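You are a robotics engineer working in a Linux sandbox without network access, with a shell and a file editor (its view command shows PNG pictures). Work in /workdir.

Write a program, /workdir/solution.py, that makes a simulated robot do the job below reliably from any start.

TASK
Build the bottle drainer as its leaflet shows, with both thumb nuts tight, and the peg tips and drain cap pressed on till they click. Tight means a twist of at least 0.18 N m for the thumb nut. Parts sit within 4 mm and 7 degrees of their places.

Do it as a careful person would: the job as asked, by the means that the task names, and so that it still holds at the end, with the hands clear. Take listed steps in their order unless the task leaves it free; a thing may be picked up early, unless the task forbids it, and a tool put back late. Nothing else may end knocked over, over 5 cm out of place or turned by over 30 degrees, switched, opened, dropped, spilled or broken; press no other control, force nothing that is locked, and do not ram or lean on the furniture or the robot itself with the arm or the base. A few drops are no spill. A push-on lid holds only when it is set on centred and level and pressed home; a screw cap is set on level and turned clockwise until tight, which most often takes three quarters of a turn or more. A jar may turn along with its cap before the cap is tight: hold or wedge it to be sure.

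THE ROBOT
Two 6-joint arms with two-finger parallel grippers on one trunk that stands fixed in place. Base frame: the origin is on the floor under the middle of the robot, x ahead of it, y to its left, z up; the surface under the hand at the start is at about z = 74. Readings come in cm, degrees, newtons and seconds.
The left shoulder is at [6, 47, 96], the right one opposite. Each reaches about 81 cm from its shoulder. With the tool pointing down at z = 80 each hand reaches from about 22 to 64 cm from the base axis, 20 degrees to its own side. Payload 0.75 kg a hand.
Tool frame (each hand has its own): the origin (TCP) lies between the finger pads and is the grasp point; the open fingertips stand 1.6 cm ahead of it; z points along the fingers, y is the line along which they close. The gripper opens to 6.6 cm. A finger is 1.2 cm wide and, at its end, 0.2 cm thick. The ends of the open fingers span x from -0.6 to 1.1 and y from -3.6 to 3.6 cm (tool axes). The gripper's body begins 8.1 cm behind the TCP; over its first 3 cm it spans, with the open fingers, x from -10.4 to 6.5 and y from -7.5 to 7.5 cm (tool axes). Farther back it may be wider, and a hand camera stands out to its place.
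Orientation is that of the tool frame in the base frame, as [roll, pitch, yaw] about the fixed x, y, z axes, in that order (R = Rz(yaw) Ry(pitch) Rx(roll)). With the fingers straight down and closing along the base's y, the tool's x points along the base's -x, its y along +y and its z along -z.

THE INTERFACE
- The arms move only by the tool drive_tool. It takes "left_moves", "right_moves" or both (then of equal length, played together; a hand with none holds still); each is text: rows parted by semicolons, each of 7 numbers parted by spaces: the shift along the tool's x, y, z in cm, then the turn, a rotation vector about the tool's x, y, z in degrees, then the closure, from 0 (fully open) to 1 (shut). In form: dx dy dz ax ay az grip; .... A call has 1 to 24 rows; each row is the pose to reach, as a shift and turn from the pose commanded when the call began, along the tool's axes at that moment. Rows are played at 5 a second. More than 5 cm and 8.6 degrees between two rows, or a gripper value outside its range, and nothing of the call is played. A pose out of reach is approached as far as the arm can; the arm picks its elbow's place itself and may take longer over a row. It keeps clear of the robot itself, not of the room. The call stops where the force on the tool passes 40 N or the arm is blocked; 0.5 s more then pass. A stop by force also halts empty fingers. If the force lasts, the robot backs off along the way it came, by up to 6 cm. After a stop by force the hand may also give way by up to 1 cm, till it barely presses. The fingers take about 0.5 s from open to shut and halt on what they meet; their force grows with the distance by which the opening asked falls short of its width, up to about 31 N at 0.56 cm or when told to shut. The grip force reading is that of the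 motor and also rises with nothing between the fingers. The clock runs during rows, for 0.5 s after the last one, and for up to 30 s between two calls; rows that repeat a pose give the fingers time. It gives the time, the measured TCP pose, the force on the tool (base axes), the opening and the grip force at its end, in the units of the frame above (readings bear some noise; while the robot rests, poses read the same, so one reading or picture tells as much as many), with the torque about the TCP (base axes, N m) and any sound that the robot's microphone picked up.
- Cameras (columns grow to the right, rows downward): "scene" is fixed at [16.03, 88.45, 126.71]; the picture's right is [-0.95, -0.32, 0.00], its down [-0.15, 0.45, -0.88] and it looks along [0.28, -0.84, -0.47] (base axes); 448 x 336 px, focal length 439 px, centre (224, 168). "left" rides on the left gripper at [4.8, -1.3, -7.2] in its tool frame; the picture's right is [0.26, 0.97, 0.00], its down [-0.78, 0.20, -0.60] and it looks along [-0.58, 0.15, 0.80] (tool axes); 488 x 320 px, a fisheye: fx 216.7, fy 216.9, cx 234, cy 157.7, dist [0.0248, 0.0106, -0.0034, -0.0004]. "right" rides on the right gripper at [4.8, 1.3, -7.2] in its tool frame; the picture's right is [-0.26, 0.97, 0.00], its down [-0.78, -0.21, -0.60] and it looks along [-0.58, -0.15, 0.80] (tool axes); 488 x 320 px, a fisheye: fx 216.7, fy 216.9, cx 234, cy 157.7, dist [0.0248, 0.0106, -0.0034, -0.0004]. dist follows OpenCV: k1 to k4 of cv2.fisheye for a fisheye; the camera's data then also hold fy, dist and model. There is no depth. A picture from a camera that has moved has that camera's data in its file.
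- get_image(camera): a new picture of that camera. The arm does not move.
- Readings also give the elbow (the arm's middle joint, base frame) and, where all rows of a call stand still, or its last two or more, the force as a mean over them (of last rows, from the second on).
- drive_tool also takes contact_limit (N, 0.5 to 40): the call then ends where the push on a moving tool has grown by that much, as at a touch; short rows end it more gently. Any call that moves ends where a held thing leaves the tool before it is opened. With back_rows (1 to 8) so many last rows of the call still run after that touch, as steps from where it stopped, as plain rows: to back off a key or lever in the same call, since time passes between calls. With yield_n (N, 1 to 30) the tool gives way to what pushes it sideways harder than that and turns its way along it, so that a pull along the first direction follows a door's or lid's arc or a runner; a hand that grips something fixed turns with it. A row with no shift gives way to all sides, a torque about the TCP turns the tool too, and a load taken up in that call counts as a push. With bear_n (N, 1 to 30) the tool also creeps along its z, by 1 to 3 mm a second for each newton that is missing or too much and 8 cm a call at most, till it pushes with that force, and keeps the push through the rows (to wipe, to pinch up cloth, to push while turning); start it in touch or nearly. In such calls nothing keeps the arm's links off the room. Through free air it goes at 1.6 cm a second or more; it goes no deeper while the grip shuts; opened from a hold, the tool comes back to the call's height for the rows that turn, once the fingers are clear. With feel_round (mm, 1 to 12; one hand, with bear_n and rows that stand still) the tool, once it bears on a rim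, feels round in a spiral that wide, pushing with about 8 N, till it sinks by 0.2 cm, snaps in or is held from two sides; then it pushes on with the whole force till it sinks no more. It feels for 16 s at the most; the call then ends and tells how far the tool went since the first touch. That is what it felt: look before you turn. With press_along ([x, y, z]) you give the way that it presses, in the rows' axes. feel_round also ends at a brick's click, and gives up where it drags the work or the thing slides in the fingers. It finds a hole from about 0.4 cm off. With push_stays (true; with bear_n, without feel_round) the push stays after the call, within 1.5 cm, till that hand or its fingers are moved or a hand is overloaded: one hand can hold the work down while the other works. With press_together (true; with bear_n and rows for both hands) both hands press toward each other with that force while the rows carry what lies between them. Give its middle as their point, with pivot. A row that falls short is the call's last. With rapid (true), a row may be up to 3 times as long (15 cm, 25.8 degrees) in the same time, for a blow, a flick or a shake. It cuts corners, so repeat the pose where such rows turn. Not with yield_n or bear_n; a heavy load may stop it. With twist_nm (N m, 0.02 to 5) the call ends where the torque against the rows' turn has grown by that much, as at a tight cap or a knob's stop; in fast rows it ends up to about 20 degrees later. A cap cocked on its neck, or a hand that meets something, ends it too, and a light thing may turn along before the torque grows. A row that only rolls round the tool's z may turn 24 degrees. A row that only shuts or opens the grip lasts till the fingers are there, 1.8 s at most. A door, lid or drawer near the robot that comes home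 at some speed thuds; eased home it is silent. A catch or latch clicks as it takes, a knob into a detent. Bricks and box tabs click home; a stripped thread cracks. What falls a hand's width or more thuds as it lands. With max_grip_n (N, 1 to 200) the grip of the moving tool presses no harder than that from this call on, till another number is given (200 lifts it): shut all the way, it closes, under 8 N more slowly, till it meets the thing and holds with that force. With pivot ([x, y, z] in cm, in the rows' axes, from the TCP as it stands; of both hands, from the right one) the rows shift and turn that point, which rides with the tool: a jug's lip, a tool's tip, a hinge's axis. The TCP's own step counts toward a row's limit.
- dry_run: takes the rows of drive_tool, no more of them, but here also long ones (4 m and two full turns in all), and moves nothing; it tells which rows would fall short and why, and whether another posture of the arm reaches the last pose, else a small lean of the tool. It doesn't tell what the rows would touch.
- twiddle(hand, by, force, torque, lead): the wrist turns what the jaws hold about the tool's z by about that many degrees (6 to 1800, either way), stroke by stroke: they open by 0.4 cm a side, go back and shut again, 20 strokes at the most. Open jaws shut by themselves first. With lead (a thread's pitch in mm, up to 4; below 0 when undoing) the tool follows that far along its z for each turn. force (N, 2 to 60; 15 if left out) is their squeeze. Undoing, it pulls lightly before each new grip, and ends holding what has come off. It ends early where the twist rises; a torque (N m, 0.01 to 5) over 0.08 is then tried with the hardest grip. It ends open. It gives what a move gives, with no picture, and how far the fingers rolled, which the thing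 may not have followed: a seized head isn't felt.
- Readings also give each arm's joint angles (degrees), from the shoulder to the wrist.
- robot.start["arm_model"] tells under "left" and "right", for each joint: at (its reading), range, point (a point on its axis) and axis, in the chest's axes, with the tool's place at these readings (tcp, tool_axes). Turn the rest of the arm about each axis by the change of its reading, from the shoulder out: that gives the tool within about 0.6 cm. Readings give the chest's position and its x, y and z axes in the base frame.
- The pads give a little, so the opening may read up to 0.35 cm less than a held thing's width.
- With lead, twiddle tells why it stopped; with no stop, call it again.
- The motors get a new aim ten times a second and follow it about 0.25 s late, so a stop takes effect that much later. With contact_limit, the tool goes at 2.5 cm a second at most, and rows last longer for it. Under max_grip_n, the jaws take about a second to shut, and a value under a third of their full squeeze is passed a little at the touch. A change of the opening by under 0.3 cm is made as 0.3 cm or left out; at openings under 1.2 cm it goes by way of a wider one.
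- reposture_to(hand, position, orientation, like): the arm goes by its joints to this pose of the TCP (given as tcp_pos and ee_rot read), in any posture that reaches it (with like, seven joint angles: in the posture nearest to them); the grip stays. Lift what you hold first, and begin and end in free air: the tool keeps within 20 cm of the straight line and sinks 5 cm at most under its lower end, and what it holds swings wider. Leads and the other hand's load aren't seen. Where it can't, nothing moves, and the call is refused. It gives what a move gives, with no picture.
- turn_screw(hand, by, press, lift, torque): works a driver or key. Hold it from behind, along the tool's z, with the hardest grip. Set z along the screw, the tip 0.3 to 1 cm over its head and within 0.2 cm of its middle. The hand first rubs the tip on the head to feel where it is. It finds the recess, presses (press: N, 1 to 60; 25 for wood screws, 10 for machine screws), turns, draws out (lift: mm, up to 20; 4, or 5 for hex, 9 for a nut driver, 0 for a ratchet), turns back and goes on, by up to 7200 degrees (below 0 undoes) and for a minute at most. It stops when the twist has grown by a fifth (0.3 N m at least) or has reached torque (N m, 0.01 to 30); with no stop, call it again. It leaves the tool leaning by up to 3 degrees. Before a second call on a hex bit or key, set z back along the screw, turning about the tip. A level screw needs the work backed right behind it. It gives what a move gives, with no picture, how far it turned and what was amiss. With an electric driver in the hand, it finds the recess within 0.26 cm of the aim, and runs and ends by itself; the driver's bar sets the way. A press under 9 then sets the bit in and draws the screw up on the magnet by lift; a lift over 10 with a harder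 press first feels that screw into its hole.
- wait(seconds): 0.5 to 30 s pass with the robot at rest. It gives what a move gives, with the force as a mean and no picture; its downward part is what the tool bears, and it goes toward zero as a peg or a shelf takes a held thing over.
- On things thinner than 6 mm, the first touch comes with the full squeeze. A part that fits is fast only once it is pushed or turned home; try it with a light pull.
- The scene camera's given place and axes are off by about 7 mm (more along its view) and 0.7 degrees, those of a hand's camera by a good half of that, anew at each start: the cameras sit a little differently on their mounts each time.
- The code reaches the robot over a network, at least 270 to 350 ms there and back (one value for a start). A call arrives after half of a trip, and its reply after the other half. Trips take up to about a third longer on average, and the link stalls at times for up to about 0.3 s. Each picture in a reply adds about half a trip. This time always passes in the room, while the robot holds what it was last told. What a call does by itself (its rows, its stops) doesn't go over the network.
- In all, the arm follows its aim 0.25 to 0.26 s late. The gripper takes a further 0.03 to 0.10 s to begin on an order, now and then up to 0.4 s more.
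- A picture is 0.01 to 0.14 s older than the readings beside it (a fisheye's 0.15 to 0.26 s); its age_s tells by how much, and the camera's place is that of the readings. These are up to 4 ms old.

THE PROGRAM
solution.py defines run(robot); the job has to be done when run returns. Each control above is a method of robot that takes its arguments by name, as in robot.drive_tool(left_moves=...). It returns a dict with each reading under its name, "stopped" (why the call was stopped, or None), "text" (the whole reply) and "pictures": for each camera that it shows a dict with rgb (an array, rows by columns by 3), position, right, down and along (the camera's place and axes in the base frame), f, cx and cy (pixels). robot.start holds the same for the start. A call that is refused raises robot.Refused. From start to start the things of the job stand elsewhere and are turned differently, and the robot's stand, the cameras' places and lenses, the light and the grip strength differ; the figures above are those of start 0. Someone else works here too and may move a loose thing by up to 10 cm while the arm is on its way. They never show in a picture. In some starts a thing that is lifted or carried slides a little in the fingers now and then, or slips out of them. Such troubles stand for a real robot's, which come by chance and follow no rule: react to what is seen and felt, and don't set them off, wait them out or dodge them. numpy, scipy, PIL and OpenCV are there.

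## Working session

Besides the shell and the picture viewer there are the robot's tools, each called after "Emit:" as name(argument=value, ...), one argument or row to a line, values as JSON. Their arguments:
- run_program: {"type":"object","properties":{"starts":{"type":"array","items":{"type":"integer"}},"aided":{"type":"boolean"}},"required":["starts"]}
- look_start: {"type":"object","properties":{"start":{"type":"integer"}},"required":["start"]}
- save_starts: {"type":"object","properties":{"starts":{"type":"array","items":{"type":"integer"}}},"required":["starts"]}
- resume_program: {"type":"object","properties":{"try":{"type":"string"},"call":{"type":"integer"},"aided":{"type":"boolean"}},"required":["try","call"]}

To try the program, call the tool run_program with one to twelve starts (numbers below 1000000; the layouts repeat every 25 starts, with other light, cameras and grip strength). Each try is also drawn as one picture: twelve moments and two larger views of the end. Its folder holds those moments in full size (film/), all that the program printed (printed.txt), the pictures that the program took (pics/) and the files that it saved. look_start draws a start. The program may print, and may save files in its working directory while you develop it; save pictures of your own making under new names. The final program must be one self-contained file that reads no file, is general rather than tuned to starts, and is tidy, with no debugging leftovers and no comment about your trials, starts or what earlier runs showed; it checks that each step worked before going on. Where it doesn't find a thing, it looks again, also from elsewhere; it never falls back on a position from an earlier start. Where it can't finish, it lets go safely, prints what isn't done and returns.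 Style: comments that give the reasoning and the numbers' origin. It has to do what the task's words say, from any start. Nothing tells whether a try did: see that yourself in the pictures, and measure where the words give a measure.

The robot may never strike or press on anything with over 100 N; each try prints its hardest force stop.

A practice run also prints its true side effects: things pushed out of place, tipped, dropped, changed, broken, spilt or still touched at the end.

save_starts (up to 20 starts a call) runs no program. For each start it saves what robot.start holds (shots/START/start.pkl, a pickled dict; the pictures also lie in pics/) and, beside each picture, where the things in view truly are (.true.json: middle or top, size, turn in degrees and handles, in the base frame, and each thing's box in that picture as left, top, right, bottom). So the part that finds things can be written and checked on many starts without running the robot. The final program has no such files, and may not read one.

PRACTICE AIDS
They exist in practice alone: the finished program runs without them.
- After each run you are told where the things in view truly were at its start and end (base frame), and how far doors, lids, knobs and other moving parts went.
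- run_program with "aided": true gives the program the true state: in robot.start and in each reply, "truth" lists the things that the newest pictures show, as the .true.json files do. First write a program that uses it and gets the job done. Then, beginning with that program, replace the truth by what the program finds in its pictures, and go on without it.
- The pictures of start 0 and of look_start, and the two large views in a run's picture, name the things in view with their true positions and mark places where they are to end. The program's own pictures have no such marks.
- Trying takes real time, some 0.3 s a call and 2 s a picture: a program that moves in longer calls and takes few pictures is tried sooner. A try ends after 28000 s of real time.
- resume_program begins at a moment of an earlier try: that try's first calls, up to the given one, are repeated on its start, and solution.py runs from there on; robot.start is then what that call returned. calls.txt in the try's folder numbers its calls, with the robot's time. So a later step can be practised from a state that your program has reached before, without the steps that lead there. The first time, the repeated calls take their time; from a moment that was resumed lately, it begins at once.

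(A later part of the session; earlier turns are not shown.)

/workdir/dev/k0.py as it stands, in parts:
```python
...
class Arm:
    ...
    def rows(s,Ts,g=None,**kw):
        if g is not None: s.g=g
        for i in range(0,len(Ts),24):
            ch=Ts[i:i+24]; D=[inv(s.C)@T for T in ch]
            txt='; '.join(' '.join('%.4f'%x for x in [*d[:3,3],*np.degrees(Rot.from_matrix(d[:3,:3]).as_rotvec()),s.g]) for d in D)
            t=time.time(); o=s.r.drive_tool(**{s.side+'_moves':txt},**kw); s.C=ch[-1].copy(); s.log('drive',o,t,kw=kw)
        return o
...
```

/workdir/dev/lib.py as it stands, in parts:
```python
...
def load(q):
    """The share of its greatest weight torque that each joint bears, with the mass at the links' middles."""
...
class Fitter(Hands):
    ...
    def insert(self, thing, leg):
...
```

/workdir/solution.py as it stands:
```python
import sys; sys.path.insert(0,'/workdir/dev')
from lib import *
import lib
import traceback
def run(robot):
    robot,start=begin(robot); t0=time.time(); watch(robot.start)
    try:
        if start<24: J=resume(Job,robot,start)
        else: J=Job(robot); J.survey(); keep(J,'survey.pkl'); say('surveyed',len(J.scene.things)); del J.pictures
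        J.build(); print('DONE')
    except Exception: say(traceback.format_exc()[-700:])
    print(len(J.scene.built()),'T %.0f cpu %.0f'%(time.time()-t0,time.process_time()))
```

```bash
cd /workdir && cat src/h_rig.py src/i_plan.py
```

```text
# ---------------------------------------------------------------- moving and looking

LEVERS = np.array([1.1, 1.1, 0.7, 0.4, 0.45, 0.25])  # about the cm that a degree of each joint moves the hand
GAZE = unit(np.array([-0.27, 0, 1]))  # from the camera to the free part of its picture, just past the fingertips
FINE = 3, 3, 2, 1.5, 1, 0.8  # spreads for a fit of the base from a good guess
BASE_FOUND = 0.5  # true fits of the base meet 0.5 to 0.9 of its edges, false ones under 0.45


def span(a, b):
    return norm((a - b) * LEVERS)


class Rig:
    """Both arms in the scene: free ways for them, and pictures that keep them calibrated."""

    def __init__(self, robot):
        self.robot = robot
        self.arms = [Arm(robot, 'left'), Arm(robot, 'right')]
        self.scene = Scene()
        self.sightings, self.stands = [], []

    def other(self, arm):
        return self.arms[arm is self.arms[0]]

    def obstacles(self, arm=None, but=()):
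        """All that an arm could meet; without an arm, all but the arms."""
        pieces = self.scene.room() + self.scene.pieces(but)
        if arm:
            other = self.other(arm)
            pieces += other.pieces()
            if other.held and other.held not in but:
                pieces += other.held.kind.solid.at(other.part())
        return Solid(pieces)

    @staticmethod
    def clearance(arm, path, solid, width, kind=None, grasp=None):
        centres, radii = arm.balls(path, width, kind, grasp)
        return solid.distance(centres, 4.0, radii).min(1)

    def find_way(self, arm, goal, margin):
        """Joint angles that lead to the goal, directly or out, across and in, closer together near things."""
        solid, ends = self.obstacles(arm), np.array([arm.goal, goal])
        bulk = max(arm.width, OPENING * (1 - arm.closure)), arm.held and arm.held.kind, arm.grasp
        at_ends = self.clearance(arm, ends, solid, *bulk)
        if at_ends[1] < -0.3:
            return None

        def leg(a, b):
            path = np.linspace(a, b, int(span(a, b) / 1.2) + 2)
            gap = self.clearance(arm, path, solid, *bulk)
            needed = np.minimum((at_ends - 0.15 + 0.08 * margin * span(path[:, None], ends)).min(1), margin)
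            return np.c_[path, gap] if (gap >= needed).all() and (arm.slack(path) >= min(arm.slack(ends).min(), 0) - 1).all() else None

        def exits(q):
            yield leg(q, q)
            for rise in (4, 9, 15, 23):
                straight = np.clip(arm.solve(shift(rise * EZ) @ arm.tool(q)), JOINT_LOW, JOINT_HIGH)
                swung = q - (0, np.degrees(rise / norm(arm.tool(q)[:3, 3] - arm.shoulder)), 0, 0, 0, 0)
                back = np.clip(arm.solve(arm.tool(q) @ shift(-rise * EZ)), JOINT_LOW, JOINT_HIGH)
                yield from (way for end in (straight, swung, back) if (way := leg(q, end)) is not None)

        way = leg(*ends)
        if way is None:
            pairs = sorted(product(exits(ends[0]), exits(ends[1])),
                           key=lambda pair: 1.2 * sum(map(len, pair)) + span(pair[0][-1, :6], pair[1][-1, :6]))
            way = next((np.r_[up, across, down[::-1]] for up, down in pairs
                        if (across := leg(up[-1, :6], down[-1, :6])) is not None), None)
        if way is None:
            return None
        # The arm cuts corners by a part of a row's length, so rows are no longer than the room to spare.
        rows = np.r_[0, np.cumsum(span(way[1:, :6], way[:-1, :6]) / np.clip(1.3 * way[1:, 6], 1, 5) + 1e-6)]
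        at = np.linspace(0, rows[-1], int(rows[-1]) + 2)[1:]
        return np.stack([np.interp(at, rows, angles) for angles in way[:, :6].T], -1)

    def travel(self, arm, goal, rest=0, alone=False):
        """Bring an arm to joint angles by a free way, if need be by way of home or after sending the other one there."""
        way, other = self.find_way(arm, goal, 2.0), self.other(arm)
        if way is None and not alone and not other.held and span(other.goal, self.home(other)) > 3:
            for margin in (2.0, 0.6, 0.15):
                if (aside := self.find_way(other, self.home(other), margin)) is not None:
                    other.follow(aside)
                    way = self.find_way(arm, goal, 2.0)
                    break
        for margin in (0.6, 0.15):
            way = self.find_way(arm, goal, margin) if way is None else way
        if way is not None:
            arm.follow(way, rest)
        elif min(span(arm.goal, self.home(arm)), span(goal, self.home(arm))) > 3:
            self.travel(arm, self.home(arm), 0, alone)
            self.travel(arm, goal, rest, alone)
        else:
            raise Failed('no free way for the %s arm' % arm.side)

    @staticmethod
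    def home(arm):
        """Before its own shoulder and high up, where an arm is in nobody's way."""
        return arm.solve(shift(33, 50 * arm.sign, 106) @ attitude(0, 0, 0))

    def make_room(self, arm, path, *bulk):
        """Send the other arm home unless it is well clear of this one along a path."""
        other = self.other(arm)
        if self.clearance(arm, np.array(path), Solid(other.pieces()), *bulk).min() < 3:
            self.travel(other, self.home(other))

    def snap(self, arm, lost=False):
        """Take a picture. If the base shows in it, it corrects the calibration and the camera's own pose."""
        picture = Picture(arm)
        picture.free = free_pixels(picture)
        picture.other_arm = self.other(arm).pieces()
        held = [piece for each in self.arms if each.held for piece in each.held.kind.solid.at(each.part())]
        hidden = partial(Solid(self.scene.pieces([self.scene.base]) + held + picture.other_arm).hides, margin=0.15)
        if lost:
            T, share, information = spot_base(picture)
        else:
            guess = inv(picture.camera) @ self.scene.base.pose
            T, share, information = fit_base(picture, guess, FINE, hidden)
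            if 0 <= share < BASE_FOUND and (sought := seek_base(picture, guess, hidden))[1] > max(share + 0.1, BASE_FOUND):
                T, share, information = sought
        picture.share = share  # DEV
        if share > (BASE_FOUND + 0.05 if lost else 0.3):
            if not self.stands:
                found = picture.camera @ T
                self.stands.append(np.r_[found[:2, 3], heading(found[:3, 0])])
            picture.sighting = T, sighting_weights(information)
            self.sightings.append((arm, picture.q, len(self.stands) - 1, *picture.sighting))
            picture.left = calibrate(self.arms, self.sightings, self.stands)[-1]
            self.scene.move_base(flat(*self.stands[-1]))
        self.settle([picture])
        return picture

    def settle(self, pictures):
        """Bring the cameras' poses up to date with the calibration, and each in line with its own view of the base."""
        for picture in pictures:
            picture.camera = picture.arm.tool(picture.q) @ picture.arm.eye()
            if picture.sighting:
                seen, weights = picture.sighting
                miss = six(inv(picture.camera) @ self.scene.base.pose @ inv(seen))
                if norm(weights @ miss) < 15:
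                    picture.camera = picture.camera @ pose(MODEL_NOISE ** 2 * (weights.T @ weights @ miss))

    def base_touched(self):
        """The base lies loose, so after each touch its stand is measured anew."""
        self.stands.append(self.stands[-1].copy())

    def look_down(self, arm, x, y, roll, tilt=0, swing=0, height=98):
        """Look at a spot of the table from above all things, leaning as far as the reach asks for."""
        spot = np.array([x, y, TABLE])
        R = attitude(np.arange(tilt, 85, 3), heading(spot - arm.shoulder) + swing, roll)
        gaze, eye = apply(R, GAZE), apply(R, arm.eye()[:3, 3])
        T = shift(spot - eye - gaze * (height + eye[:, 2:] - TABLE) / np.maximum(-gaze[:, 2:], 0.2)) @ R
        q = arm.solve(T)
        good = (arm.slack(q) > 2) & (T[:, 0, 3] > 22) & (self.clearance(arm, q, self.obstacles(), OPENING) > 2)
        if good.any():
            self.make_room(arm, q[good][:1], OPENING)
            self.travel(arm, q[good][0], rest=2)
        return good.any()

    def survey(self):
        """Find the base, calibrate both arms on it from many postures, and find the parts in the same pictures."""
        pictures = []
        for arm in self.arms:
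            arm.reposture(self.home(arm))
            arm.goal = arm.q
        for arm in self.arms:
            s = arm.sign
            for x, y, roll, height in ((56, 0, 0, 106), (52, 6, -70, 102), (52, 6, 70, 102)):
                self.look_down(arm, x, s * y, s * roll, height=height)
                pictures.append(self.snap(arm, lost=True))
            if not any(sighting[0] is arm for sighting in self.sightings):
                raise Failed('the base was not found')
            x0, y0, _ = self.stands[0]
            for x, y, roll, tilt, swing in (
                    (-4, 10, 140, 0, 0), (-24, 12, 100, 0, 0), (-22, 36, 60, 0, 0), (0, 34, 90, 0, 0),
                    (12, 30, 10, 0, 0), (12, 8, 20, 0, 0), (-5, 8, 0, 30, 35), (-12, 4, 0, 0, 0),
                    (-26, 14, 0, 0, 0), (-20, 36, 0, 10, 0), (-4, 30, -20, 20, 0), (6, 32, -80, 0, 0),
                    (-5, 8, -30, 30, -35), (-14, 20, -90, 0, 0), (-4, 10, -140, 0, 0), (10, 6, -120, 0, 0)):
                if self.look_down(arm, x0 + x, y0 + s * y, s * roll, tilt, s * swing):
                    pictures.append(self.snap(arm))
            self.travel(arm, self.home(arm))
        self.settle(pictures)
        self.scene.survey(pictures)
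        self.pictures = pictures  # DEV

    def observe(self, arm, points, earlier=(), busy=(), but=()):
        """A close picture of some points, from as far round from the earlier pictures' sides as can be.

        The hand keeps clear of the pieces in busy as well: where the other arm is going to be.
        """
        middle = points.mean(0)
        tilt, swing, roll, distance = grid(np.arange(0, 76, 15), np.arange(-100, 101, 20), np.arange(-135, 136, 45),
                                           (20, 25, 32, 42))
        R = attitude(tilt, heading(middle - arm.shoulder) + swing, roll)
        eyes = middle - distance[:, None] * apply(R, GAZE)
        q = arm.solve(shift(eyes - apply(R, arm.eye()[:3, 3])) @ R)
        q, eyes, distance = (each[(arm.slack(q) > 2) & (eyes[:, 2] > TABLE + 14)] for each in (q, eyes, distance))
        solid, sight = self.obstacles(arm), unit(eyes - middle)
        # A view tells the place across its line of sight: add up what all views tell, and judge the weakest way.
        told = sum((np.eye(3) - np.outer(unit(v), unit(v))) * (20 / norm(v)) ** 2
                   for v in (picture.camera[:3, 3] - middle for picture in earlier))
        shown = 1 - np.mean([self.obstacles(arm, but).hides(eyes, point) for point in points], 0)
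        told = told + (np.eye(3) - sight[:, :, None] * sight[:, None]) * ((20 * shown / distance) ** 2)[:, None, None]
        cost = np.log(np.trace(inv(told + 0.05 * np.eye(3)), axis1=1, axis2=2)) - shown + 0.003 * span(q, arm.goal)
        q = q[np.argsort(cost)]
        free = ((self.clearance(arm, q, solid, OPENING) > 3)
                & (self.clearance(arm, q, Solid(self.other(arm).pieces() + list(busy)), OPENING) > 3))
        if not free.any():
            raise Failed('no place to look from')
        arm.jaws(OPENING, rows=0)
        self.travel(arm, q[free][0], rest=2, alone=True)
        return self.snap(arm)
# ---------------------------------------------------------------- grasps
# A grasp is the tool's pose in the part's frame. The shoulders stand so far apart that the hands reach most
# of the table only leaning, so each kind has grasps with many leans; a negative one has the camera on top.
LEANS = np.arange(-60, 81, 5.0)


def pinch(at, floor, lean):
    """Fingers that close along the y axis of a frame on its z axis, and reach down to the height floor."""
    c, s = np.cos(np.radians(lean)), abs(np.sin(np.radians(lean)))
    beyond = np.clip(0.9 * c / (s + 1e-9), 0.9, 1.7)  # how far the fingertips, 1.8 cm wide, reach past the axis
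    return at @ shift(0, 0, floor + beyond * c + 0.9 * s) @ attitude(lean, 0, 0) @ shift(0, 0, beyond - 1.7)


class Handling:
    """How a kind is held and fitted.

    spots: (frame, floor, width, extra cost) of its pinches; places: its poses on the base; entry: how far above
    its place it first meets its seat; push: the force that takes it home (N).
    """

    def __init__(self, spots, places=(), entry=0.0, push=0.0):
        self.places, self.entry, self.push = list(places), entry, push
        self.grasps = np.concatenate([pinch(at, floor, LEANS) for at, floor, _, _ in spots])
        self.widths = np.repeat([width for _, _, width, _ in spots], len(LEANS))
        self.costs = np.concatenate([cost + (LEANS / 55) ** 2 + 0.25 * (LEANS < 0) for *_, cost in spots])


HERE, ACROSS = np.eye(4), turn('z', 90)
HANDLING = {
    BASE: Handling([(shift(*xy, 0) @ turn('z', yaw), 1.3, 2.15, 0) for xy in PEG_SOCKETS[0][::2]
                    for yaw in range(0, 360, 20)]),
    CAP: Handling([(HERE, 0.4, 2.4, 0), (HERE, 0.8, 2.4, 0.4)], [shift(*SPOUT[0][0], 1.4)], 1.25, 14),
    POST: Handling([(HERE, floor, 1.2, 0) for floor in (12.5, 10, 7.5)]
                   + [(turn('z', yaw), 15.2, 0.6, 0.5) for yaw in range(0, 90, 15)],
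                   [shift(*xy, FLOOR) for xy in POST_SOCKETS[0]], 3.4, 8),
    BAR: Handling([(shift(x, 0, 0), 0.2, 1.4, (x / 6) ** 2) for x in range(-6, 7, 2)],
                  [shift(0, POST_SOCKETS[0][0][1], FLOOR + 15)], 2.0, 4),
    NUT: Handling([(HERE, 0.35, 2.8, 0)], [shift(*xy, FLOOR + 16) for xy in POST_SOCKETS[0]], 1.0, 5),
    BOX: Handling([(ACROSS @ shift(x, 0, 0), 4.6, 5.2, abs(x) / 6) for x in (-2.2, 0, 2.2)],
                  [shift(*SEAT[0][0], FLOOR)], 1.3, 8),
    DIVIDER: Handling([(ACROSS @ shift(x, 0, 0), floor, 0.4, abs(x) / 6) for x in (-1.8, 0, 1.8) for floor in (6.4, 3.5)],
                      [shift(*SEAT[0][0], FLOOR + 0.35)], 6.85, 6),
    HOOP: Handling([(shift(0, 0, 8.5) @ turn('x', swing), -0.6, 1.2, (swing / 45) ** 2) for swing in range(-45, 46, 15)],
                   [shift(x, -2.495, FLOOR) @ ACROSS for x, _ in HOOP_SOCKETS[0][::2]], 1.7, 6),
    PEG: Handling([(HERE, 10, 1.2, 0.3), (HERE, 8.6, 1.2, 0), (HERE, 5.5, 1.2, 0.1)],
                  [shift(*xy, FLOOR) for xy in PEG_SOCKETS[0]], 2.5, 8),
    TIP: Handling([(HERE, 0.4, 1.9, 0)], [shift(*xy, FLOOR + 11.8) for xy in PEG_SOCKETS[0]], 1.1, 14),
}
ORDER = CAP, POST, BAR, NUT, BOX, DIVIDER, HOOP, PEG, TIP  # the leaflet's steps
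AWKWARD = 3.2  # the cost of a hold that leans far and has hardly any room
WIDE, AJAR = 1.8, 0.9  # how much wider than a part the fingers open to take it, and to let it go
Leg = namedtuple('Leg', 'arm number grasp width start end')  # one arm carries a part from a pose to another


class Planner(Rig):
    """Chooses arms, grasps and meeting places by their cost: little lean, room to spare, joints off their limits."""

    def __init__(self, robot):
        super().__init__(robot)
        self.whim, self.dice = 0.0, np.random.default_rng(1)  # after a failure, chance is added to the costs

    def holds(self, arm, kind, T, solid, taking, rise=3.0, step=15):
        """Costs of all grasps (columns) on a part at T, for each turn that leaves it looking the same (rows)."""
        handling = HANDLING[kind]
        poses = T @ turn('z', np.arange(0, 360, kind.period or step))
        tools = poses[:, None] @ handling.grasps
        q = arm.solve(np.array([tools, shift(rise * EZ) @ tools] + [tools @ shift(-2 * EZ)] * taking))
        slack = arm.slack(q).min(0)
        cost, good = np.full(slack.shape, np.inf), slack > (0.5 if taking else 2)
        for width in set(handling.widths[good.any(0)]):
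            these = good & (handling.widths == width)
            gap = self.clearance(arm, q[:, these].reshape(-1, 6), solid, width + (WIDE if taking else AJAR))
            gap = gap.reshape(len(q), -1)
            cost[these] = np.where(gap.min(0) > (0.15 if step > 3 else -0.2),
                                   (0.6 / (np.maximum(gap, -0.2) + 0.3)).mean(0) + 4 / (slack[these] + 3), np.inf)
        if taking and not kind.period and step > 3 and good.any() and cost.min() == np.inf:  # there may be a narrow gap
            return self.holds(arm, kind, T, solid, taking, rise, 3)
        return cost + handling.costs + self.whim * self.dice.random(len(handling.costs)), poses

    def best_holds(self, arm, kind, T, solid, taking, rise=3.0):
        """For each grasp its least cost over the part's turns, and the part's pose that goes with it."""
        cost, poses = self.holds(arm, kind, T, solid, taking, rise)
        if kind is NUT and T[2, 3] > TABLE + 10:  # on its stud, a grasp is the better the farther round it reaches
            cost += 10 / ((cost < np.inf).sum(0) + 1e-3)
        return cost.min(0), poses[cost.argmin(0)]

    def takes(self, arm, thing, solid):
        """The best holds on a thing where it lies; once it is in a hand, there is only the hold it has."""
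        if thing.pose is not None:
            return self.best_holds(arm, thing.kind, thing.pose, solid, True)
        cost = np.full(len(HANDLING[thing.kind].costs), np.inf)
        if arm.held is thing:
            cost[arm.leg.number] = 0
        return cost, [None] * len(cost)

    def free_spots(self, thing, near, count, keep_out=()):
        """Poses on the mat, nearest to a point first, with room for a small part and the fingers round it."""
        x, y = grid(np.arange(-18.5, 17), np.arange(-35, 36))
        spots = apply(self.scene.mat, np.c_[x, y, 0 * x])
        solid = Solid(self.scene.pieces([thing]) + list(keep_out))
        room = 2.2 + thing.kind.solid.halves[0, :2].max()
        spots = spots[(solid.distance(spots + 0.3 * EZ, 9.0) > room) & (solid.distance(spots + 7 * EZ, 9.0) > room + 2)]
        chosen = []
        for spot in spots[np.argsort(norm(spots[:, :2] - near[:2]))]:
            if len(chosen) < count and all(norm(spot - other[:3, 3]) > 4 for other in chosen):
                chosen.append(shift(spot))
        return chosen

    def route(self, thing, goal, rise):
        """The cheapest way to bring a thing to a goal: (cost, legs).

        Two legs meet on the table if the part is small, else in the air.
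        """
        kind, solid = thing.kind, self.obstacles(but=[thing])
        handling = HANDLING[kind]
        takes = {arm: self.takes(arm, thing, solid) for arm in self.arms}
        puts = {arm: self.best_holds(arm, kind, goal, solid, False, rise) for arm in self.arms}

        def leg(arm, take, put):
            k = np.argmin(take[0] + put[0])
            return take[0][k] + put[0][k], [Leg(arm, k, handling.grasps[k], handling.widths[k], take[1][k], put[1][k])]

        best = min((leg(arm, takes[arm], puts[arm]) for arm in self.arms), key=lambda route: route[0])
        if best[0] > 3.5 and kind.height < 3 and kind.period == 0:
            for k, spot in enumerate(self.free_spots(thing, np.array([34, goal[1, 3] / 3]), 25)):
                if k > 5 and best[0] < np.inf:
                    break
                first = min((leg(arm, takes[arm], self.best_holds(arm, kind, spot, solid, False))
                             for arm in self.arms), key=lambda route: route[0])
                second = min((leg(arm, self.best_holds(arm, kind, spot, solid, True), puts[arm])
                              for arm in self.arms), key=lambda route: route[0])
                best = min(best, (0.8 + 0.2 * first[0] + second[0], first[1] + second[1]), key=lambda route: route[0])
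        elif best[0] > 4 and kind is not BASE:
            for giver in self.arms:
                best = min(best, self.hand_over_route(kind, giver, takes[giver], puts[self.other(giver)], solid),
                           key=lambda route: route[0])
        return best if best[0] < np.inf else (np.inf, [])

    def hand_over_route(self, kind, giver, take, put, solid):
        """The best two grasps that leave room for each other, and a pose in the air where both arms reach them."""
        handling, taker = HANDLING[kind], self.other(giver)
        turns, width = turn('z', np.arange(0, 360, kind.period or 90)), handling.widths[0]
        first, second, way = grid(np.flatnonzero(take[0] < np.inf), np.flatnonzero(put[0] < np.inf), np.arange(len(turns)))
        best = np.inf, []
        if not len(first):
            return best
        given, taken = handling.grasps[first], turns[way] @ handling.grasps[second]
        balls = hand(taker.sign, width + WIDE)[1]
        gap = hand(giver.sign, width)[0].distance(
            apply(inv(given) @ taken, balls[:, :3]), 4.0, balls[:, 3] + ramp(-balls[:, 2], 0, 8) * 1.5).min(1)
        cost = np.where(gap > 0.7, 2.5 + 0.4 * take[0][first] + 1.5 * put[0][second] + 0.5 / (abs(gap) + 0.1), np.inf)
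        x, y, height, yaw = grid((34, 40), (-8, 0, 8), (6, 12, 18), np.arange(0, 360, 15))
        meetings = flat(x, y, yaw, height)
        for k in [k for k in np.argsort(cost)[:25] if cost[k] < np.inf]:
            if cost[k] + 0.3 > best[0]:
                break
            q = [arm.solve(np.array([tool, tool @ shift(-5 * EZ)]))
                 for arm, tool in ((giver, meetings @ given[k]), (taker, meetings @ taken[k]))]
            slack = Arm.slack(np.concatenate(q)).min(0)
            good = np.flatnonzero(slack > 3)
            if len(good):
                room = np.minimum(self.clearance(giver, q[0][0, good], solid, width + WIDE, kind, inv(given[k])),
                                  self.clearance(taker, q[1][0, good], solid, width + WIDE))
                total = np.where(room > 3, cost[k] + 4 / slack[good] + height[good] / 60, np.inf)
                if total.min() < best[0]:
                    T, i, j = meetings[good[total.argmin()]], first[k], second[k]
                    best = total.min(), [
                        Leg(giver, i, given[k], handling.widths[i], take[1][i], T),
                        Leg(taker, j, handling.grasps[j], handling.widths[j], T @ turns[way[k]], put[1][j])]
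        return best

    def cost_later(self, thing, T, base):
        """The cost of taking a thing from T once all that comes before it is built on the base at that pose."""
        built = [piece for kind in ORDER[:ORDER.index(thing.kind)] for place in HANDLING[kind].places
                 for piece in kind.solid.at(base @ place)]
        solid = Solid(self.obstacles(but=[thing] + self.scene.built()).pieces + BASE.solid.at(base) + built)
        return min(self.holds(arm, thing.kind, T, solid, True)[0].min() for arm in self.arms)

    def parking(self, thing, base, keep_out):
        """A route to a free spot from which the thing can be taken easily when its turn comes."""
        routes = []
        for spot in self.free_spots(thing, np.array([34, thing.pose[1, 3]]), 12, keep_out):
            if len(routes) < 3 and (later := self.cost_later(thing, spot, base)) < AWKWARD:
                cost, legs = self.route(thing, spot, 2)
                routes += [(cost + 2 * later, legs)] * bool(legs)
        return min(routes, key=lambda route: route[0], default=(np.inf, []))[1]

    def base_goal(self):
        """Where to slide the base so that the hands reach it better, what lies in that way, and the way's space."""
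        scene, best = self.scene, (np.inf,)
        start = scene.base.pose
        others = [thing for thing in scene.things if thing not in scene.built() and thing.holder is None]
        for pull, side in zip(*grid(np.arange(0, 25), np.arange(-4, 5))):
            goal = shift(-pull, side, 0) @ start
            if abs(side) > pull / 3 or goal[0, 3] - RIM[2][1] < scene.mat[0, 3] - MAT.solid.halves[0, 0] + 2:
                continue
            space = Solid(block(*RIM[2], 0, 3, shift(-pull * f, side * f, 0) @ start) for f in (0.3, 0.65, 1))
            still = Solid([block(*RIM[2], 0, 3, start)])
            met = []
            for thing in others:
                balls = apply(thing.pose, thing.kind.balls[:, :3]), 4.0, thing.kind.balls[:, 3]
                if space.distance(*balls).min() < min(1.6, still.distance(*balls).min() - 0.1):
                    met.append(thing)
            if all(thing.kind in (CAP, NUT, TIP, BOX) for thing in met):
                cost = max(norm(goal[:2, 3] - arm.shoulder[:2]) for arm in self.arms)
                best = min(best, (max(cost - 55, 0) ** 2 / 15 + len(met) + 0.05 * pull + 1.5 * (pull > 0), goal, met, space.pieces),
                           key=lambda choice: choice[0])
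        return best[1:]
```

```bash
cd /workdir && cat dev/dbg.py build.py ed.py lg.sh sm.py st.py; ls dev; cat dev/e6.py; ls runs | tail -20; df -h . | tail -1
```

```text
# dev-only logging, appended after the sources
import sys, os, time, pickle
np.set_printoptions(precision=2, suppress=True, linewidth=220)
cv2.setNumThreads(1)
class Spy:
    def __init__(s, robot):
        s._r = robot; s.start = robot.start; s.Refused = robot.Refused; s.n = 0; s.t = 0; s.truth = robot.start.get('truth'); s.calls = open('spy.pkl', 'wb')
    def __getattr__(s, name):
        f = getattr(s._r, name)
        def g(**kw):
            s.n += 1
            try: o = f(**kw)
            except s.Refused as e:
                say('REFUSED', name, e); raise
            s.t = o.get('t', s.t); s.truth = o.get('truth') or s.truth; watch(o)
            if name != 'get_image':
                extra = [l for l in o['text'].split('\n') if not l.startswith(('left_', 'right_', 'chest', 't:', 'stops so far')) and 'joints allow' not in l]
                if extra: say('  !', [l.replace('; the commanded pose is now the measured one', ' (reset)') for l in extra])
            pickle.dump((s.n, name, kw, {k: v for k, v in o.items() if k not in ('pictures', 'text')}), s.calls); s.calls.flush()
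            return o
        return g
SPY = None; OUT = None
def say(*a):
    if OUT is None: print(*a)
    else: print('[%d %.0fs c%.0f]' % (SPY.n, SPY.t, time.process_time()), *['%.2f' % x if isinstance(x, float) else x for x in a], file=OUT, flush=True)
def begin(robot):
    global SPY, OUT
    OUT = open('out.txt', 'w'); SPY = Spy(robot); return SPY, int(os.getcwd().split('start')[-1])
Arm.__getstate__ = lambda s: {k: v for k, v in s.__dict__.items() if k != 'robot'}
def wr(f, im): cv2.imwrite(f if '/' in f else '/workdir/v/' + f, np.ascontiguousarray(im[..., ::-1]) if im.ndim == 3 else im)
def tile(ims, c):
    ims = list(ims) + [0 * ims[0]] * (-len(ims) % c); return np.vstack([np.hstack(ims[i:i + c]) for i in range(0, len(ims), c)])
def load_data(run):
    arms, pics, S, st = pickle.load(open(f'/workdir/runs/{run}/data.pkl', 'rb'))
    for p in pics: p.camera = p.arm.tool(p.q) @ p.arm.eye(); p.free = free_pixels(p)
    return arms, pics, S, st
def gam(im, g=.7): return (255 * (im / 255.) ** g).astype(np.uint8)
def crop(p, P, half, size=300, items=(), up=EZ):
    """pinhole close-up of world point P (half = half width in cm), with edges of (solid, T) drawn"""
    e = p.camera[:3, 3]; z = unit(P - e); x = unit(np.cross(z, up)); y = np.cross(z, x); d = norm(P - e)
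    v, u = (np.mgrid[:size, :size] + .5) / size * 2 * half - half
    uv = p.pixels(P + u[..., None] * x + v[..., None] * y).astype(np.float32)
    im = gam(cv2.remap(p.rgb, uv, None, cv2.INTER_CUBIC))
    for solid, T in items:
        E, o = solid.edges(apply(inv(T), e), half / size * 16); W = apply(T, E[:, 0]) - e
        for w, oo in zip(W, o):
            c = (np.array([w @ x, w @ y]) / (w @ z) * d + half) / (2 * half) * size - .5
            if abs(c).max() < 2000: cv2.circle(im, tuple(np.int32(c * 16)), 12, (255, 0, 255) if oo else (0, 255, 255), -1, cv2.LINE_AA, 4)
    return im
def refit_survey(s):
    arms, pics, S, st = load_data(f'007_start{s}'); pics = [p for p in pics if p.tag in ('first', 'survey')]
    S = [(a, q, i, T @ shift(0, 0, .1), w) for a, q, i, T, w in S]; calibrate(arms, S, st)
    for p in pics: p.camera = p.arm.tool(p.q) @ p.arm.eye()
    sc = Scene(); sc.base = Thing(BASE, flat(*st[0])); sc.things.append(sc.base); sc.survey(pics)
    return arms, pics, S, st, sc
def _kind(n): return [k for k in globals().values() if isinstance(k, Kind) and k.name == n][0]
Kind.__reduce__ = lambda s: (_kind, (s.name,))
Rig.__getstate__ = Arm.__getstate__
Picture.__getstate__ = lambda s: {**s.__dict__, 'free': None if s.free is None else s.free.astype(bool)}
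def _ps(s, d):
    s.__dict__.update(d)
    if s.free is not None: s.free = s.free.astype(np.float32)
Picture.__setstate__ = _ps
def keep(o, f): pickle.dump(o, open(f, 'wb'))
def survey_pics(s):
    arms, S, st, sc = pickle.load(open(f'/workdir/v/survey{s}.pkl', 'rb'))
    if s >= 12: return pickle.load(open(f'/workdir/runs/009_start{s}/survey.pkl', 'rb')).pictures, sc
    pics = [p for p in load_data(f'007_start{s}')[1] if p.tag in ('first', 'survey')]
    for p in pics: p.arm = arms[p.arm.side == 'right']; p.camera = p.arm.tool(p.q) @ p.arm.eye()
    return pics, sc
Picture.other_arm = None
TR = [0]
def trace(tag, kind, pictures, T, *a):
    TR[0] += 1; say('#%d' % TR[0], tag, kind.name, 'base', [int(100 * getattr(p, 'share', 0)) for p in pictures], *a)
    if OUT is not None:
        os.makedirs('tr', exist_ok=True); keep((tag, kind, pictures, T), 'tr/%d.pkl' % TR[0])
def show_trace(run, ns, size=240, cols=6, f='a.png', draw=True):
    ims = []
    for n in ns:
        r, n = n if isinstance(n, tuple) else (run, n)
        tag, kind, pics, T = pickle.load(open(f'/workdir/runs/{r}/tr/{n}.pkl', 'rb'))
        for p in pics:
            im = crop(p, apply(T, kind.height * .3 * EZ), 15 if kind is BAR else kind.height * .6 + 2.5, size, [(kind.solid, T)] if draw else [])
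            cv2.putText(im, f'{n} {tag} {p.arm.side[0]}', (3, 14), 0, .45, (255, 255, 0), 1); ims.append(im)
    wr(f, tile(ims, cols))
def resume(cls, robot, s):
    job = cls(robot); old, S, st, job.scene = pickle.load(open(f'/workdir/v/survey{s}.pkl', 'rb')); job.stands = st[:1]
    for a, o in zip(job.arms, old): a.errors = o.errors; a.reposture(job.home(a)); a.goal = a.q
    job.sightings = [(job.arms[x[0].side == 'right'],) + tuple(x[1:]) for x in S]
    return job
def true_rel(name, P, base):
    """truth of the thing of that name nearest to P, against the true base"""
    b = [t for t in SPY.truth or [] if t['name'] == 'drainer base']; c = [t for t in SPY.truth or [] if name in t['name']]
    if not b or not c: return None
    t = min(c, key=lambda t: norm(np.array(t['centre']) - P)); return base[:3, :3].T @ (np.array(t['centre']) - b[0]['centre'] + (0, 0, 2.2)), t['yaw'] - b[0]['yaw'], t['tilt'], t['foot_top_z']
def replay(run):
    """per call: side, aims of rows, measured q, reply"""
    f = open(f'/workdir/runs/{run}/spy.pkl', 'rb'); aim = {}; out = []
    def q_of(side, pos, rot):
        T = shift(np.array(pos) - (6, 47 if side == 'left' else -47, 96)); T[:3, :3] = Rotation.from_euler('xyz', rot, degrees=True).as_matrix(); return joints(T)
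    while True:
        try: n, name, kw, o = pickle.load(f)
        except EOFError: return out
        if name == 'reposture_to': aim[kw['hand']] = q_of(kw['hand'], kw['position'], kw['orientation'])
        if name == 'drive_tool':
            side = 'left' if 'left_moves' in kw else 'right'; rows = np.array([r.split() for r in kw[side + '_moves'].split(';')], float)
            aims = np.r_[[aim[side]], joints(links(aim[side])[2] @ pose(rows[:, :6]))]; aim[side] = aims[-1]
            out.append((n, side, aims, q_of(side, o[side + '_tcp_pos'], o[side + '_ee_rot']), o))
def legs_text(legs): return '+'.join('%s%.0f' % (l.arm.side[0].upper(), between((l.end @ l.grasp)[:3, 2], -EZ)) + ('s' if l.width == .6 else '') for l in legs)
def true_off(thing, base):
    r = true_rel(thing.kind.name, thing.middle(), base)
    if r is None: return None
    d = r[0] - apply(inv(base), thing.middle())
    return (d, r[2]) if norm(d) < 2.5 else None
KNOWN = {}
def watch(o):
    """tell of things that turn up at a new place, away from the hands"""
    for t in o.get('truth') or []:
        c = np.array(t['centre']); K = KNOWN.setdefault(t['name'], [])
        if all(norm(c - k) > 1 for k in K):
            K.append(c); d = min(norm(c - o[s + '_tcp_pos']) for s in ('left', 'right') if s + '_tcp_pos' in o) if 'left_tcp_pos' in o else -1
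            n = {'saucer hoop': 4, 'bottle peg': 4, 'peg tip': 4, 'square post': 2, 'thumb nut': 2}.get(t['name'], 1)
            if len(K) > n and t['foot_top_z'][0] < 74.7: say('TRUTH', t['name'], c, 'tilt', t['tilt'], 'yaw', t['yaw'], 'hand %.0f' % d)
import glob,sys
src='\n\n'.join(open(f).read() for f in sorted(glob.glob('/workdir/src/*.py')))
open('/workdir/dev/lib.py','w').write("import os\nos.environ['OPENBLAS_NUM_THREADS']='1'\n"+src+'\n\n'+open('/workdir/dev/dbg.py').read())
if len(sys.argv)>1:
    open('/workdir/solution.py','w').write(src if sys.argv[1]=='final' else "import sys; sys.path.insert(0,'/workdir/dev')\nfrom lib import *\nimport lib\n"+open('/workdir/dev/'+sys.argv[1]+'.py').read())
def sub(f, a, b, n=1):
    f='/workdir/'+(f if '/' in f else __import__('glob').glob('/workdir/src/%s_*.py'%f)[0][9:]); s=open(f).read()
    assert s.count(a)>=1 and (n==0 or s.count(a)==n), (f,a,s.count(a)); open(f,'w').write(s.replace(a,b))
def redef(f, name, text):
    """replace a function or method"""
    import ast,glob
    f=glob.glob('/workdir/src/%s_*.py'%f)[0]; s=open(f).read(); L=s.split('\n')
    n,=[n for n in ast.walk(ast.parse(s)) if isinstance(n,(ast.FunctionDef,ast.ClassDef)) and n.name==name]
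    a=min([n.lineno]+[d.lineno for d in n.decorator_list])
    open(f,'w').write('\n'.join(L[:a-1]+(text.strip('\n').split('\n') if text else [])+L[n.end_lineno+(not text):]))
#!/bin/bash
cat "$@" | sed -E 's/ +/ /g;s/\[ /[/g;s/ \]/]/g;s/([^0-9])0\.([0-9])/\1.\2/g;s/array//g;s/ c[0-9]+\]/]/' | cut -c1-${W:-260}
# one-line summary of each run's log
import sys,re
for f in sys.argv[1:]:
    o=[]
    for l in open(f+'/out.txt'):
        m=re.match(r'\[(\d+) (\d+)s c\d+\] +(.*)',l)
        if not m:
            if 'Error' in l or 'Failed:' in l: o.append(l.strip()[:70])
            continue
        t=m[3]
        if t.startswith('====='): w=t.split(); o.append('%s:%s'%(w[-3][:3],w[-2]))
        elif t.startswith('TROUBLE'): o.append('**@%s %s**'%(m[1],' '.join(t.split()[2:])[:60].replace('the ','')))
        elif t.startswith('stroke'):
            if o[-1].startswith('~'): o.pop()
            o.append('~'+t.split()[2])
        elif 'torque grew' in t:
            if o[-1].startswith('~'): o.pop()
            o.append('T')
        elif t.startswith('looked') and not t.endswith('[]'): o.append('lacks'+t[t.rindex('['):])
        elif t.startswith('REFUSED'): o.append(t[:60])
        elif t.startswith('!') and 'snap' not in t and 'heard' in t: o.append(t[t.index('heard'):][:30])
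        elif t.startswith('surveyed') and '24' not in t: o.append(t)
    print(f.split('start')[-1],' '.join(o))
import sys,re
import numpy as np
num=lambda s:[float(x) for x in re.findall(r'-?\d+\.?\d*',s)]
for f in sys.argv[1:]:
    o=[];last=None;k=0
    for l in open(f+'/out.txt'):
        t=l[l.find(']')+2:].strip()
        if t.startswith('===== thumb'):
            k+=1
            if k>2: break
            o.append('\n'+f[-2:]+' '+t.split()[-2]); last=None
        elif not k: continue
        elif t.startswith('range'): v=num(t); o.append('r%d'%(v[1]-v[0]))
        elif t.startswith('in '): o.append('in(%.1f %.1f %.1f)'%tuple(num(t)[:3]))
        elif t.startswith('!'): o.append('T' if 'torque' in t else 'L' if 'left the tool' in t else 'R' if 'reach' in t else '!')
        elif t.startswith('stroke') and o[-1] in 'TLR!': o[-1]+='%d'%num(t)[0]
        elif ' nut thumb' in t:
            v=num(t); s=np.array(v[-3:]); o.append('%d'%round(v[-4]*100))
            if last is not None and (np.hypot(*(s-last)[:2])>.3 or abs(s-last)[2]>1): o[-1]+='m%.1f'%np.hypot(*(s-last)[:2])
            last=s
    print(' '.join(o[:70]).replace('0.','.'),end='')
__pycache__
b0.py
dbg.py
e1.py
e2.py
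e3.py
e4.py
e5.py
e6.py
k0.py
lib.py
v0.py
import traceback
def run(robot):
    robot,start=begin(robot); t0=time.time(); watch(robot.start)
    try:
        if start<24: J=resume(Job,robot,start)
        else: J=Job(robot); J.survey(); keep(J,'survey.pkl'); say('surveyed',len(J.scene.things)); del J.pictures
        J.build(); print('DONE')
    except Exception: say(traceback.format_exc()[-700:])
    print(len(J.scene.built()),'T %.0f cpu %.0f'%(time.time()-t0,time.process_time()))
009_start22
009_start23
010_start11
010_start6
010_start9
011_start11
011_start13
011_start3
011_start6
011_start9
012_start25
012_start26
012_start27
012_start28
012_start29
012_start30
012_start31
012_start32
012_start33
012_start34
/dev/vda        252G  4.4G   77G   6% /
```

```bash
cd /workdir && python st.py runs/012_start{25,27,28,29,31,32,33} runs/011_start9 2>&1 | cut -c1-420; echo; grep -n "torque grew" runs/012_start28/out.txt | head -5; W=200 ./lg.sh runs/012_start28/out.txt | grep -A45 "===== thumb" | sed -n 1,75p
```

```text
25 L5 in(.3 .2 .8) in(.3 .2 .7) r325 74 60 55 51 44 31 21 L229 39m.8 L74 21m.1 L106 11m.7 L53 19 L59 15 L76 17 T13 
25 R10 in(.3 -.1 .5) r330 112 75 65 57 44 42 32 L101 29m.5 L110 68m.3
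27 L25 in(.3 .1 .6) r130 49 50 49 42 38 40 -5 !
28 L50 in(.0 .1 .6) r75 55 54 51 49 43 44 43 42 37 34 33 32 28 30 28 21 22 20 18 12 14 9 9 5 4 4 0 -2 -4 -3 -8 -7 -8 -5 -5 -5 -4 L31 12 L24 
28 R25 in(.1 -.1 .6) r140 58 53 53 47 46 49 44 43 28 35 32 28 23 16 3 T139 3 T48 1 -3 T83 -12m1.0 T81 0m.7
29 R5+L30 in(.1 .1 .6) r125 60 50 48 46 39 38 37 30 25 22 22 16 12 9 6 1 -2 -6 L113 -5 L102 0 L101 72 
29 R15+L30 in(.3 .3 1.6) in(.3 .4 1.5) in(.3 .3 1.6)
31 L35 in(.1 .0 .7) r110 49 46 44 42 39 33 32 30 24 22 20 16 11 10 9 4 0 0 -4 -7 -10 T5 -10 L89 -14m.9 T7 
31 L5 in(.1 .2 .7) r330 56 49 39 31 22 13 3 T102 4 L79 7m.4 L46 7m.6 L45 3m.5 L45 7m.6 L45 4m.7 L45 4m.6 L48 9m.5 L45 3m.6 L45 2m.6 L44 10m.6 R
32 R5+L30 in(.3 .1 .6) r115 55 56 49 42 39 39 38 33 31 24 23 23 19 17 13 7 5 1 1 -5 -4 -3 -2 -6 L87 1 L66 -1 L88 -4 L33 100 L48 1 L66 -5 L68 -1 L67 0 L93 109 L75 6 L28 
32 R30 in(.1 -.0 .5) r100 -46 41 33 25 30 24 24 26 21 18 13 32 15 5 12 6 0 23 3
33 R25+L5Traceback (most recent call last):
  File "/workdir/st.py", line 18, in <module>
    v=num(t); s=np.array(v[-3:]); o.append('%d'%round(v[-4]*100))
                                                      ~^^^^
IndexError: list index out of range

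173:[614 1494s c45]   ! ['stopped in row 14 (right hand): the torque grew by the amount asked (reset)']
176:[621 1510s c45]   ! ['stopped in row 12 (right hand): the torque grew by the amount asked (reset)']
181:[636 1543s c45]   ! ['stopped in row 4 (right hand): the torque grew by the amount asked (reset)']
185:[644 1560s c45]   ! ['stopped in row 3 (right hand): the torque grew by the amount asked (reset)']
195:[673 1629s c46]   ! ['stopped in row 8 (right hand): the torque grew by the amount asked (reset)']
[241 549s] ===== thumb nut L50 5.05
[243 557s] #19 take thumb nut base [36] share .57 off [-.02 .01 -0. 0. 0. -0.]
[246 563s] gripped 2.59 [.28 .14 -.02 -.37 .4 .02]
[252 575s] #20 sight thumb nut base [53, 63] share .45 unsure .052 off [-.02 0. -.06 -.03 .95 .08] foot [-.03 .07 .05]
[252 575s] under .77 [-0. .1]
[255 581s] in [.02 .07 .63] entry 1.00
[256 586s] range -15.00 60.00
[257 587s] stroke 15 15 [.05 0. .6] .22 2.59
[260 593s] #21 nut thumb nut base [-100] .52 [.07 0. .55] [52.32 -8.34 -91.42]
[263 601s] stroke 75 90 [-.05 .01 0.] .19 2.59
[266 607s] #22 nut thumb nut base [-100] .49 [.05 -.01 .54] [52.32 -8.34 -91.42]
[269 615s] stroke 75 165 [-.01 -.06 .14] .24 2.59
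[272 621s] #23 nut thumb nut base [-100] .52 [.05 .01 .51] [52.32 -8.34 -91.42]
[275 630s] stroke 75 240 [.05 -.05 .2] .18 2.59
[278 636s] #24 nut thumb nut base [-100] .48 [.06 -0. .49] [52.32 -8.34 -91.42]
[281 646s] stroke 75 315 [.01 -.09 .32] .23 2.59
[284 652s] #25 nut thumb nut base [-100] .52 [.04 -.05 .43] [52.32 -8.34 -91.42]
[287 659s] stroke 75 390 [-0. -.04 .32] .20 2.59
[290 665s] #26 nut thumb nut base [-100] .50 [.09 -.07 .44] [52.32 -8.34 -91.42]
[293 672s] stroke 75 465 [.03 -.03 .22] .23 2.62
[296 678s] #27 nut thumb nut base [-100] .54 [.09 -.01 .43] [52.32 -8.34 -91.42]
[299 686s] stroke 75 540 [.01 -.04 .15] .25 2.62
[302 692s] #28 nut thumb nut base [-100] .51 [.06 -.01 .42] [52.32 -8.34 -91.42]
[305 701s] stroke 75 615 [-.13 -.05 .1] .22 2.62
[308 707s] #29 nut thumb nut base [-100] .54 [.06 -.05 .37] [52.32 -8.34 -91.42]
[311 715s] stroke 75 690 [-.02 -.08 .16] .19 2.62
[314 721s] #30 nut thumb nut base [-100] .53 [.06 -.06 .34] [52.32 -8.34 -91.42]
[317 729s] stroke 75 765 [-.09 .01 .02] .20 2.66
[320 735s] #31 nut thumb nut base [-100] .54 [.07 -.03 .33] [52.32 -8.34 -91.42]
[323 744s] stroke 75 840 [-.15 .07 -.09] .19 2.66
[326 750s] #32 nut thumb nut base [-100] .56 [.04 0. .32] [52.32 -8.34 -91.42]
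[329 758s] stroke 75 915 [.04 -.08 .37] .19 2.66
[332 763s] #33 nut thumb nut base [-100] .54 [.08 -.02 .28] [52.32 -8.34 -91.42]
[335 773s] stroke 75 990 [-.08 -.01 -.09] .22 2.69
[338 779s] #34 nut thumb nut base [-100] .53 [.04 .02 .3] [52.32 -8.34 -91.42]
[341 787s] stroke 75 1065 [.02 -.06 .18] .23 2.69
[344 793s] #35 nut thumb nut base [-100] .54 [.06 -.02 .28] [52.32 -8.34 -91.42]
[347 802s] stroke 75 1140 [-.06 -.02 .13] .25 2.69
[350 808s] #36 nut thumb nut base [-100] .53 [.05 -.02 .21] [52.32 -8.34 -91.42]
[353 815s] stroke 75 1215 [-.01 -.1 .2] .21 2.69
[356 821s] #37 nut thumb nut base [-100] .55 [.07 -.04 .22] [52.32 -8.34 -91.42]
[359 829s] stroke 75 1290 [-.07 -.04 .02] .19 2.66
[362 835s] #38 nut thumb nut base [-100] .57 [.07 -.02 .2] [52.32 -8.34 -91.42]
[365 842s] stroke 75 1365 [-0. -.06 .08] .20 2.62
[368 848s] #39 nut thumb nut base [-100] .55 [.09 -.06 .18] [52.32 -8.34 -91.42]
[371 858s] stroke 75 1440 [.01 -.07 .31] .20 2.62
--
[491 1133s] ===== thumb nut R25 2.53
[493 1139s] #60 take thumb nut base [-100] share .53 off [.31 -.3 0. 0. 0. -0.]
[496 1144s] gripped 2.56 [.11 .08 -.1 -.31 .31 .13]
[503 1160s] #61 sight thumb nut base [69, -100] share .58 unsure .052 off [.09 .05 -.19 -.04 1.06 .09] foot [-.16 -.14 .14]
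[503 1160s] under .74 [-.2 .05]
[506 1166s] in [.07 -.05 .62] entry 1.00
[508 1173s] range -100.00 40.00
[509 1178s] stroke 100 100 [-.01 -.15 .6] .17 2.56
[512 1185s] #62 nut thumb nut base [54] .54 [.09 -.1 .58] [52.81 -8.25 -93.86]
[516 1198s] stroke 140 240 [.08 -.03 .12] .16 2.59
[519 1205s] #63 nut thumb nut base [55] .57 [.06 -.1 .53] [52.87 -8.22 -93.99]
[523 1218s] stroke 140 380 [.1 -0. .09] .20 2.62
[526 1225s] #64 nut thumb nut base [55] .46 [.09 -.08 .53] [52.78 -8.25 -93.74]
[530 1239s] stroke 140 520 [.07 -.14 .55] .22 2.66
[533 1246s] #65 nut thumb nut base [55] .59 [.08 -.12 .47] [52.77 -8.25 -93.81]
[537 1257s] stroke 140 660 [.06 -.21 .77] .19 2.69
[540 1264s] #66 nut thumb nut base [56] .50 [.07 -.09 .46] [52.78 -8.24 -93.8]
[544 1279s] stroke 140 800 [.1 .22 -.01] .20 2.66
[547 1285s] #67 nut thumb nut base [56] .47 [.09 -.08 .49] [52.79 -8.23 -93.87]
[551 1299s] stroke 140 940 [.08 .09 .16] .24 2.59
[554 1306s] #68 nut thumb nut base [54] .57 [.09 -.1 .44] [52.8 -8.25 -93.88]
[558 1320s] stroke 140 1080 [.12 .17 .02] .20 2.59
[561 1326s] #69 nut thumb nut base [56] .32 [.01 -.03 .43] [52.78 -8.26 -93.84]
[565 1339s] stroke 140 1220 [.09 -0. .09] .16 2.59
[568 1346s] #70 nut thumb nut base [56] .61 [.07 -.13 .28] [52.84 -8.18 -93.99]
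[572 1362s] stroke 140 1360 [.02 .07 .05] .22 2.66
[575 1369s] #71 nut thumb nut base [55] .54 [.07 -.1 .35] [52.8 -8.22 -93.85]
[579 1385s] stroke 140 1500 [.09 .12 -.01] .19 2.69
```

```bash
cd /workdir && python build.py && cat > tt.py <<'E'
import sys; sys.path.insert(0,'dev')
from lib import *
run=sys.argv[1]; a,b=int(sys.argv[2]),int(sys.argv[3])
f=open(f'runs/{run}/spy.pkl','rb'); shown=0
while True:
    try: n,name,kw,o=pickle.load(f)
    except EOFError: break
    if not a<=n<=b: continue
    for t in o.get('truth') or []:
        if 'nut' in t['name'] and t['centre'][2]>85 and shown<2: print(n,t); shown+=1
    if name=='drive_tool':
        s='left' if 'left_moves' in kw else 'right'; rows=np.array([r.split() for r in kw[s+'_moves'].split(';')],float)
        print(n,s[0],len(rows),'rz %.0f g%.1f'%(rows[-1,5],rows[-1,6]),'T',o[s+'_wrist_torque'],'F',o[s+'_wrist_force'],'w',o[s+'_width'],'ff',o[s+'_finger_force'],(o['stopped'] or '')[:30])
E
grep -n "===== thumb\|torque grew\|left the tool" runs/012_start31/out.txt | cut -c1-90 | head -12;  grep -n "===== thumb\|torque grew\|left the tool" runs/012_start25/out.txt | cut -c1-90 | head -5
```

```text
50:[246 594s c55] ===== thumb nut L35 3.29
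99:[392 983s c58]   ! ['stopped in row 4 (left hand): the torque grew by the amount asked 
102:[399 996s c59]   ! ['stopped in row 19 (left hand): the held thing left the tool (rese
105:[406 1009s c59]   ! ['stopped in row 4 (left hand): the torque grew by the amount aske
108:[411 1014s c59] ===== thumb nut L5 1.45
129:[490 1278s c63]   ! ['stopped in row 23 (left hand): the torque grew by the amount ask
132:[497 1293s c64]   ! ['stopped in row 17 (left hand): the held thing left the tool (res
136:[504 1306s c64]   ! ['stopped in row 11 (left hand): the held thing left the tool (res
139:[511 1319s c65]   ! ['stopped in row 11 (left hand): the held thing left the tool (res
142:[518 1331s c65]   ! ['stopped in row 10 (left hand): the held thing left the tool (res
146:[525 1344s c65]   ! ['stopped in row 11 (left hand): the held thing left the tool (res
149:[532 1357s c66]   ! ['stopped in row 11 (left hand): the held thing left the tool (res
48:[223 517s c34] ===== thumb nut L5 1.42
72:[314 810s c36]   ! ['stopped in row 4 (left hand): the held thing left the tool (reset)
75:[322 830s c36]   ! ['stopped in row 16 (left hand): the held thing left the tool (reset
79:[330 847s c36]   ! ['stopped in row 1 (left hand): the held thing left the tool (reset)
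82:[337 864s c37]   ! ['stopped in row 12 (left hand): the held thing left the tool (reset
```

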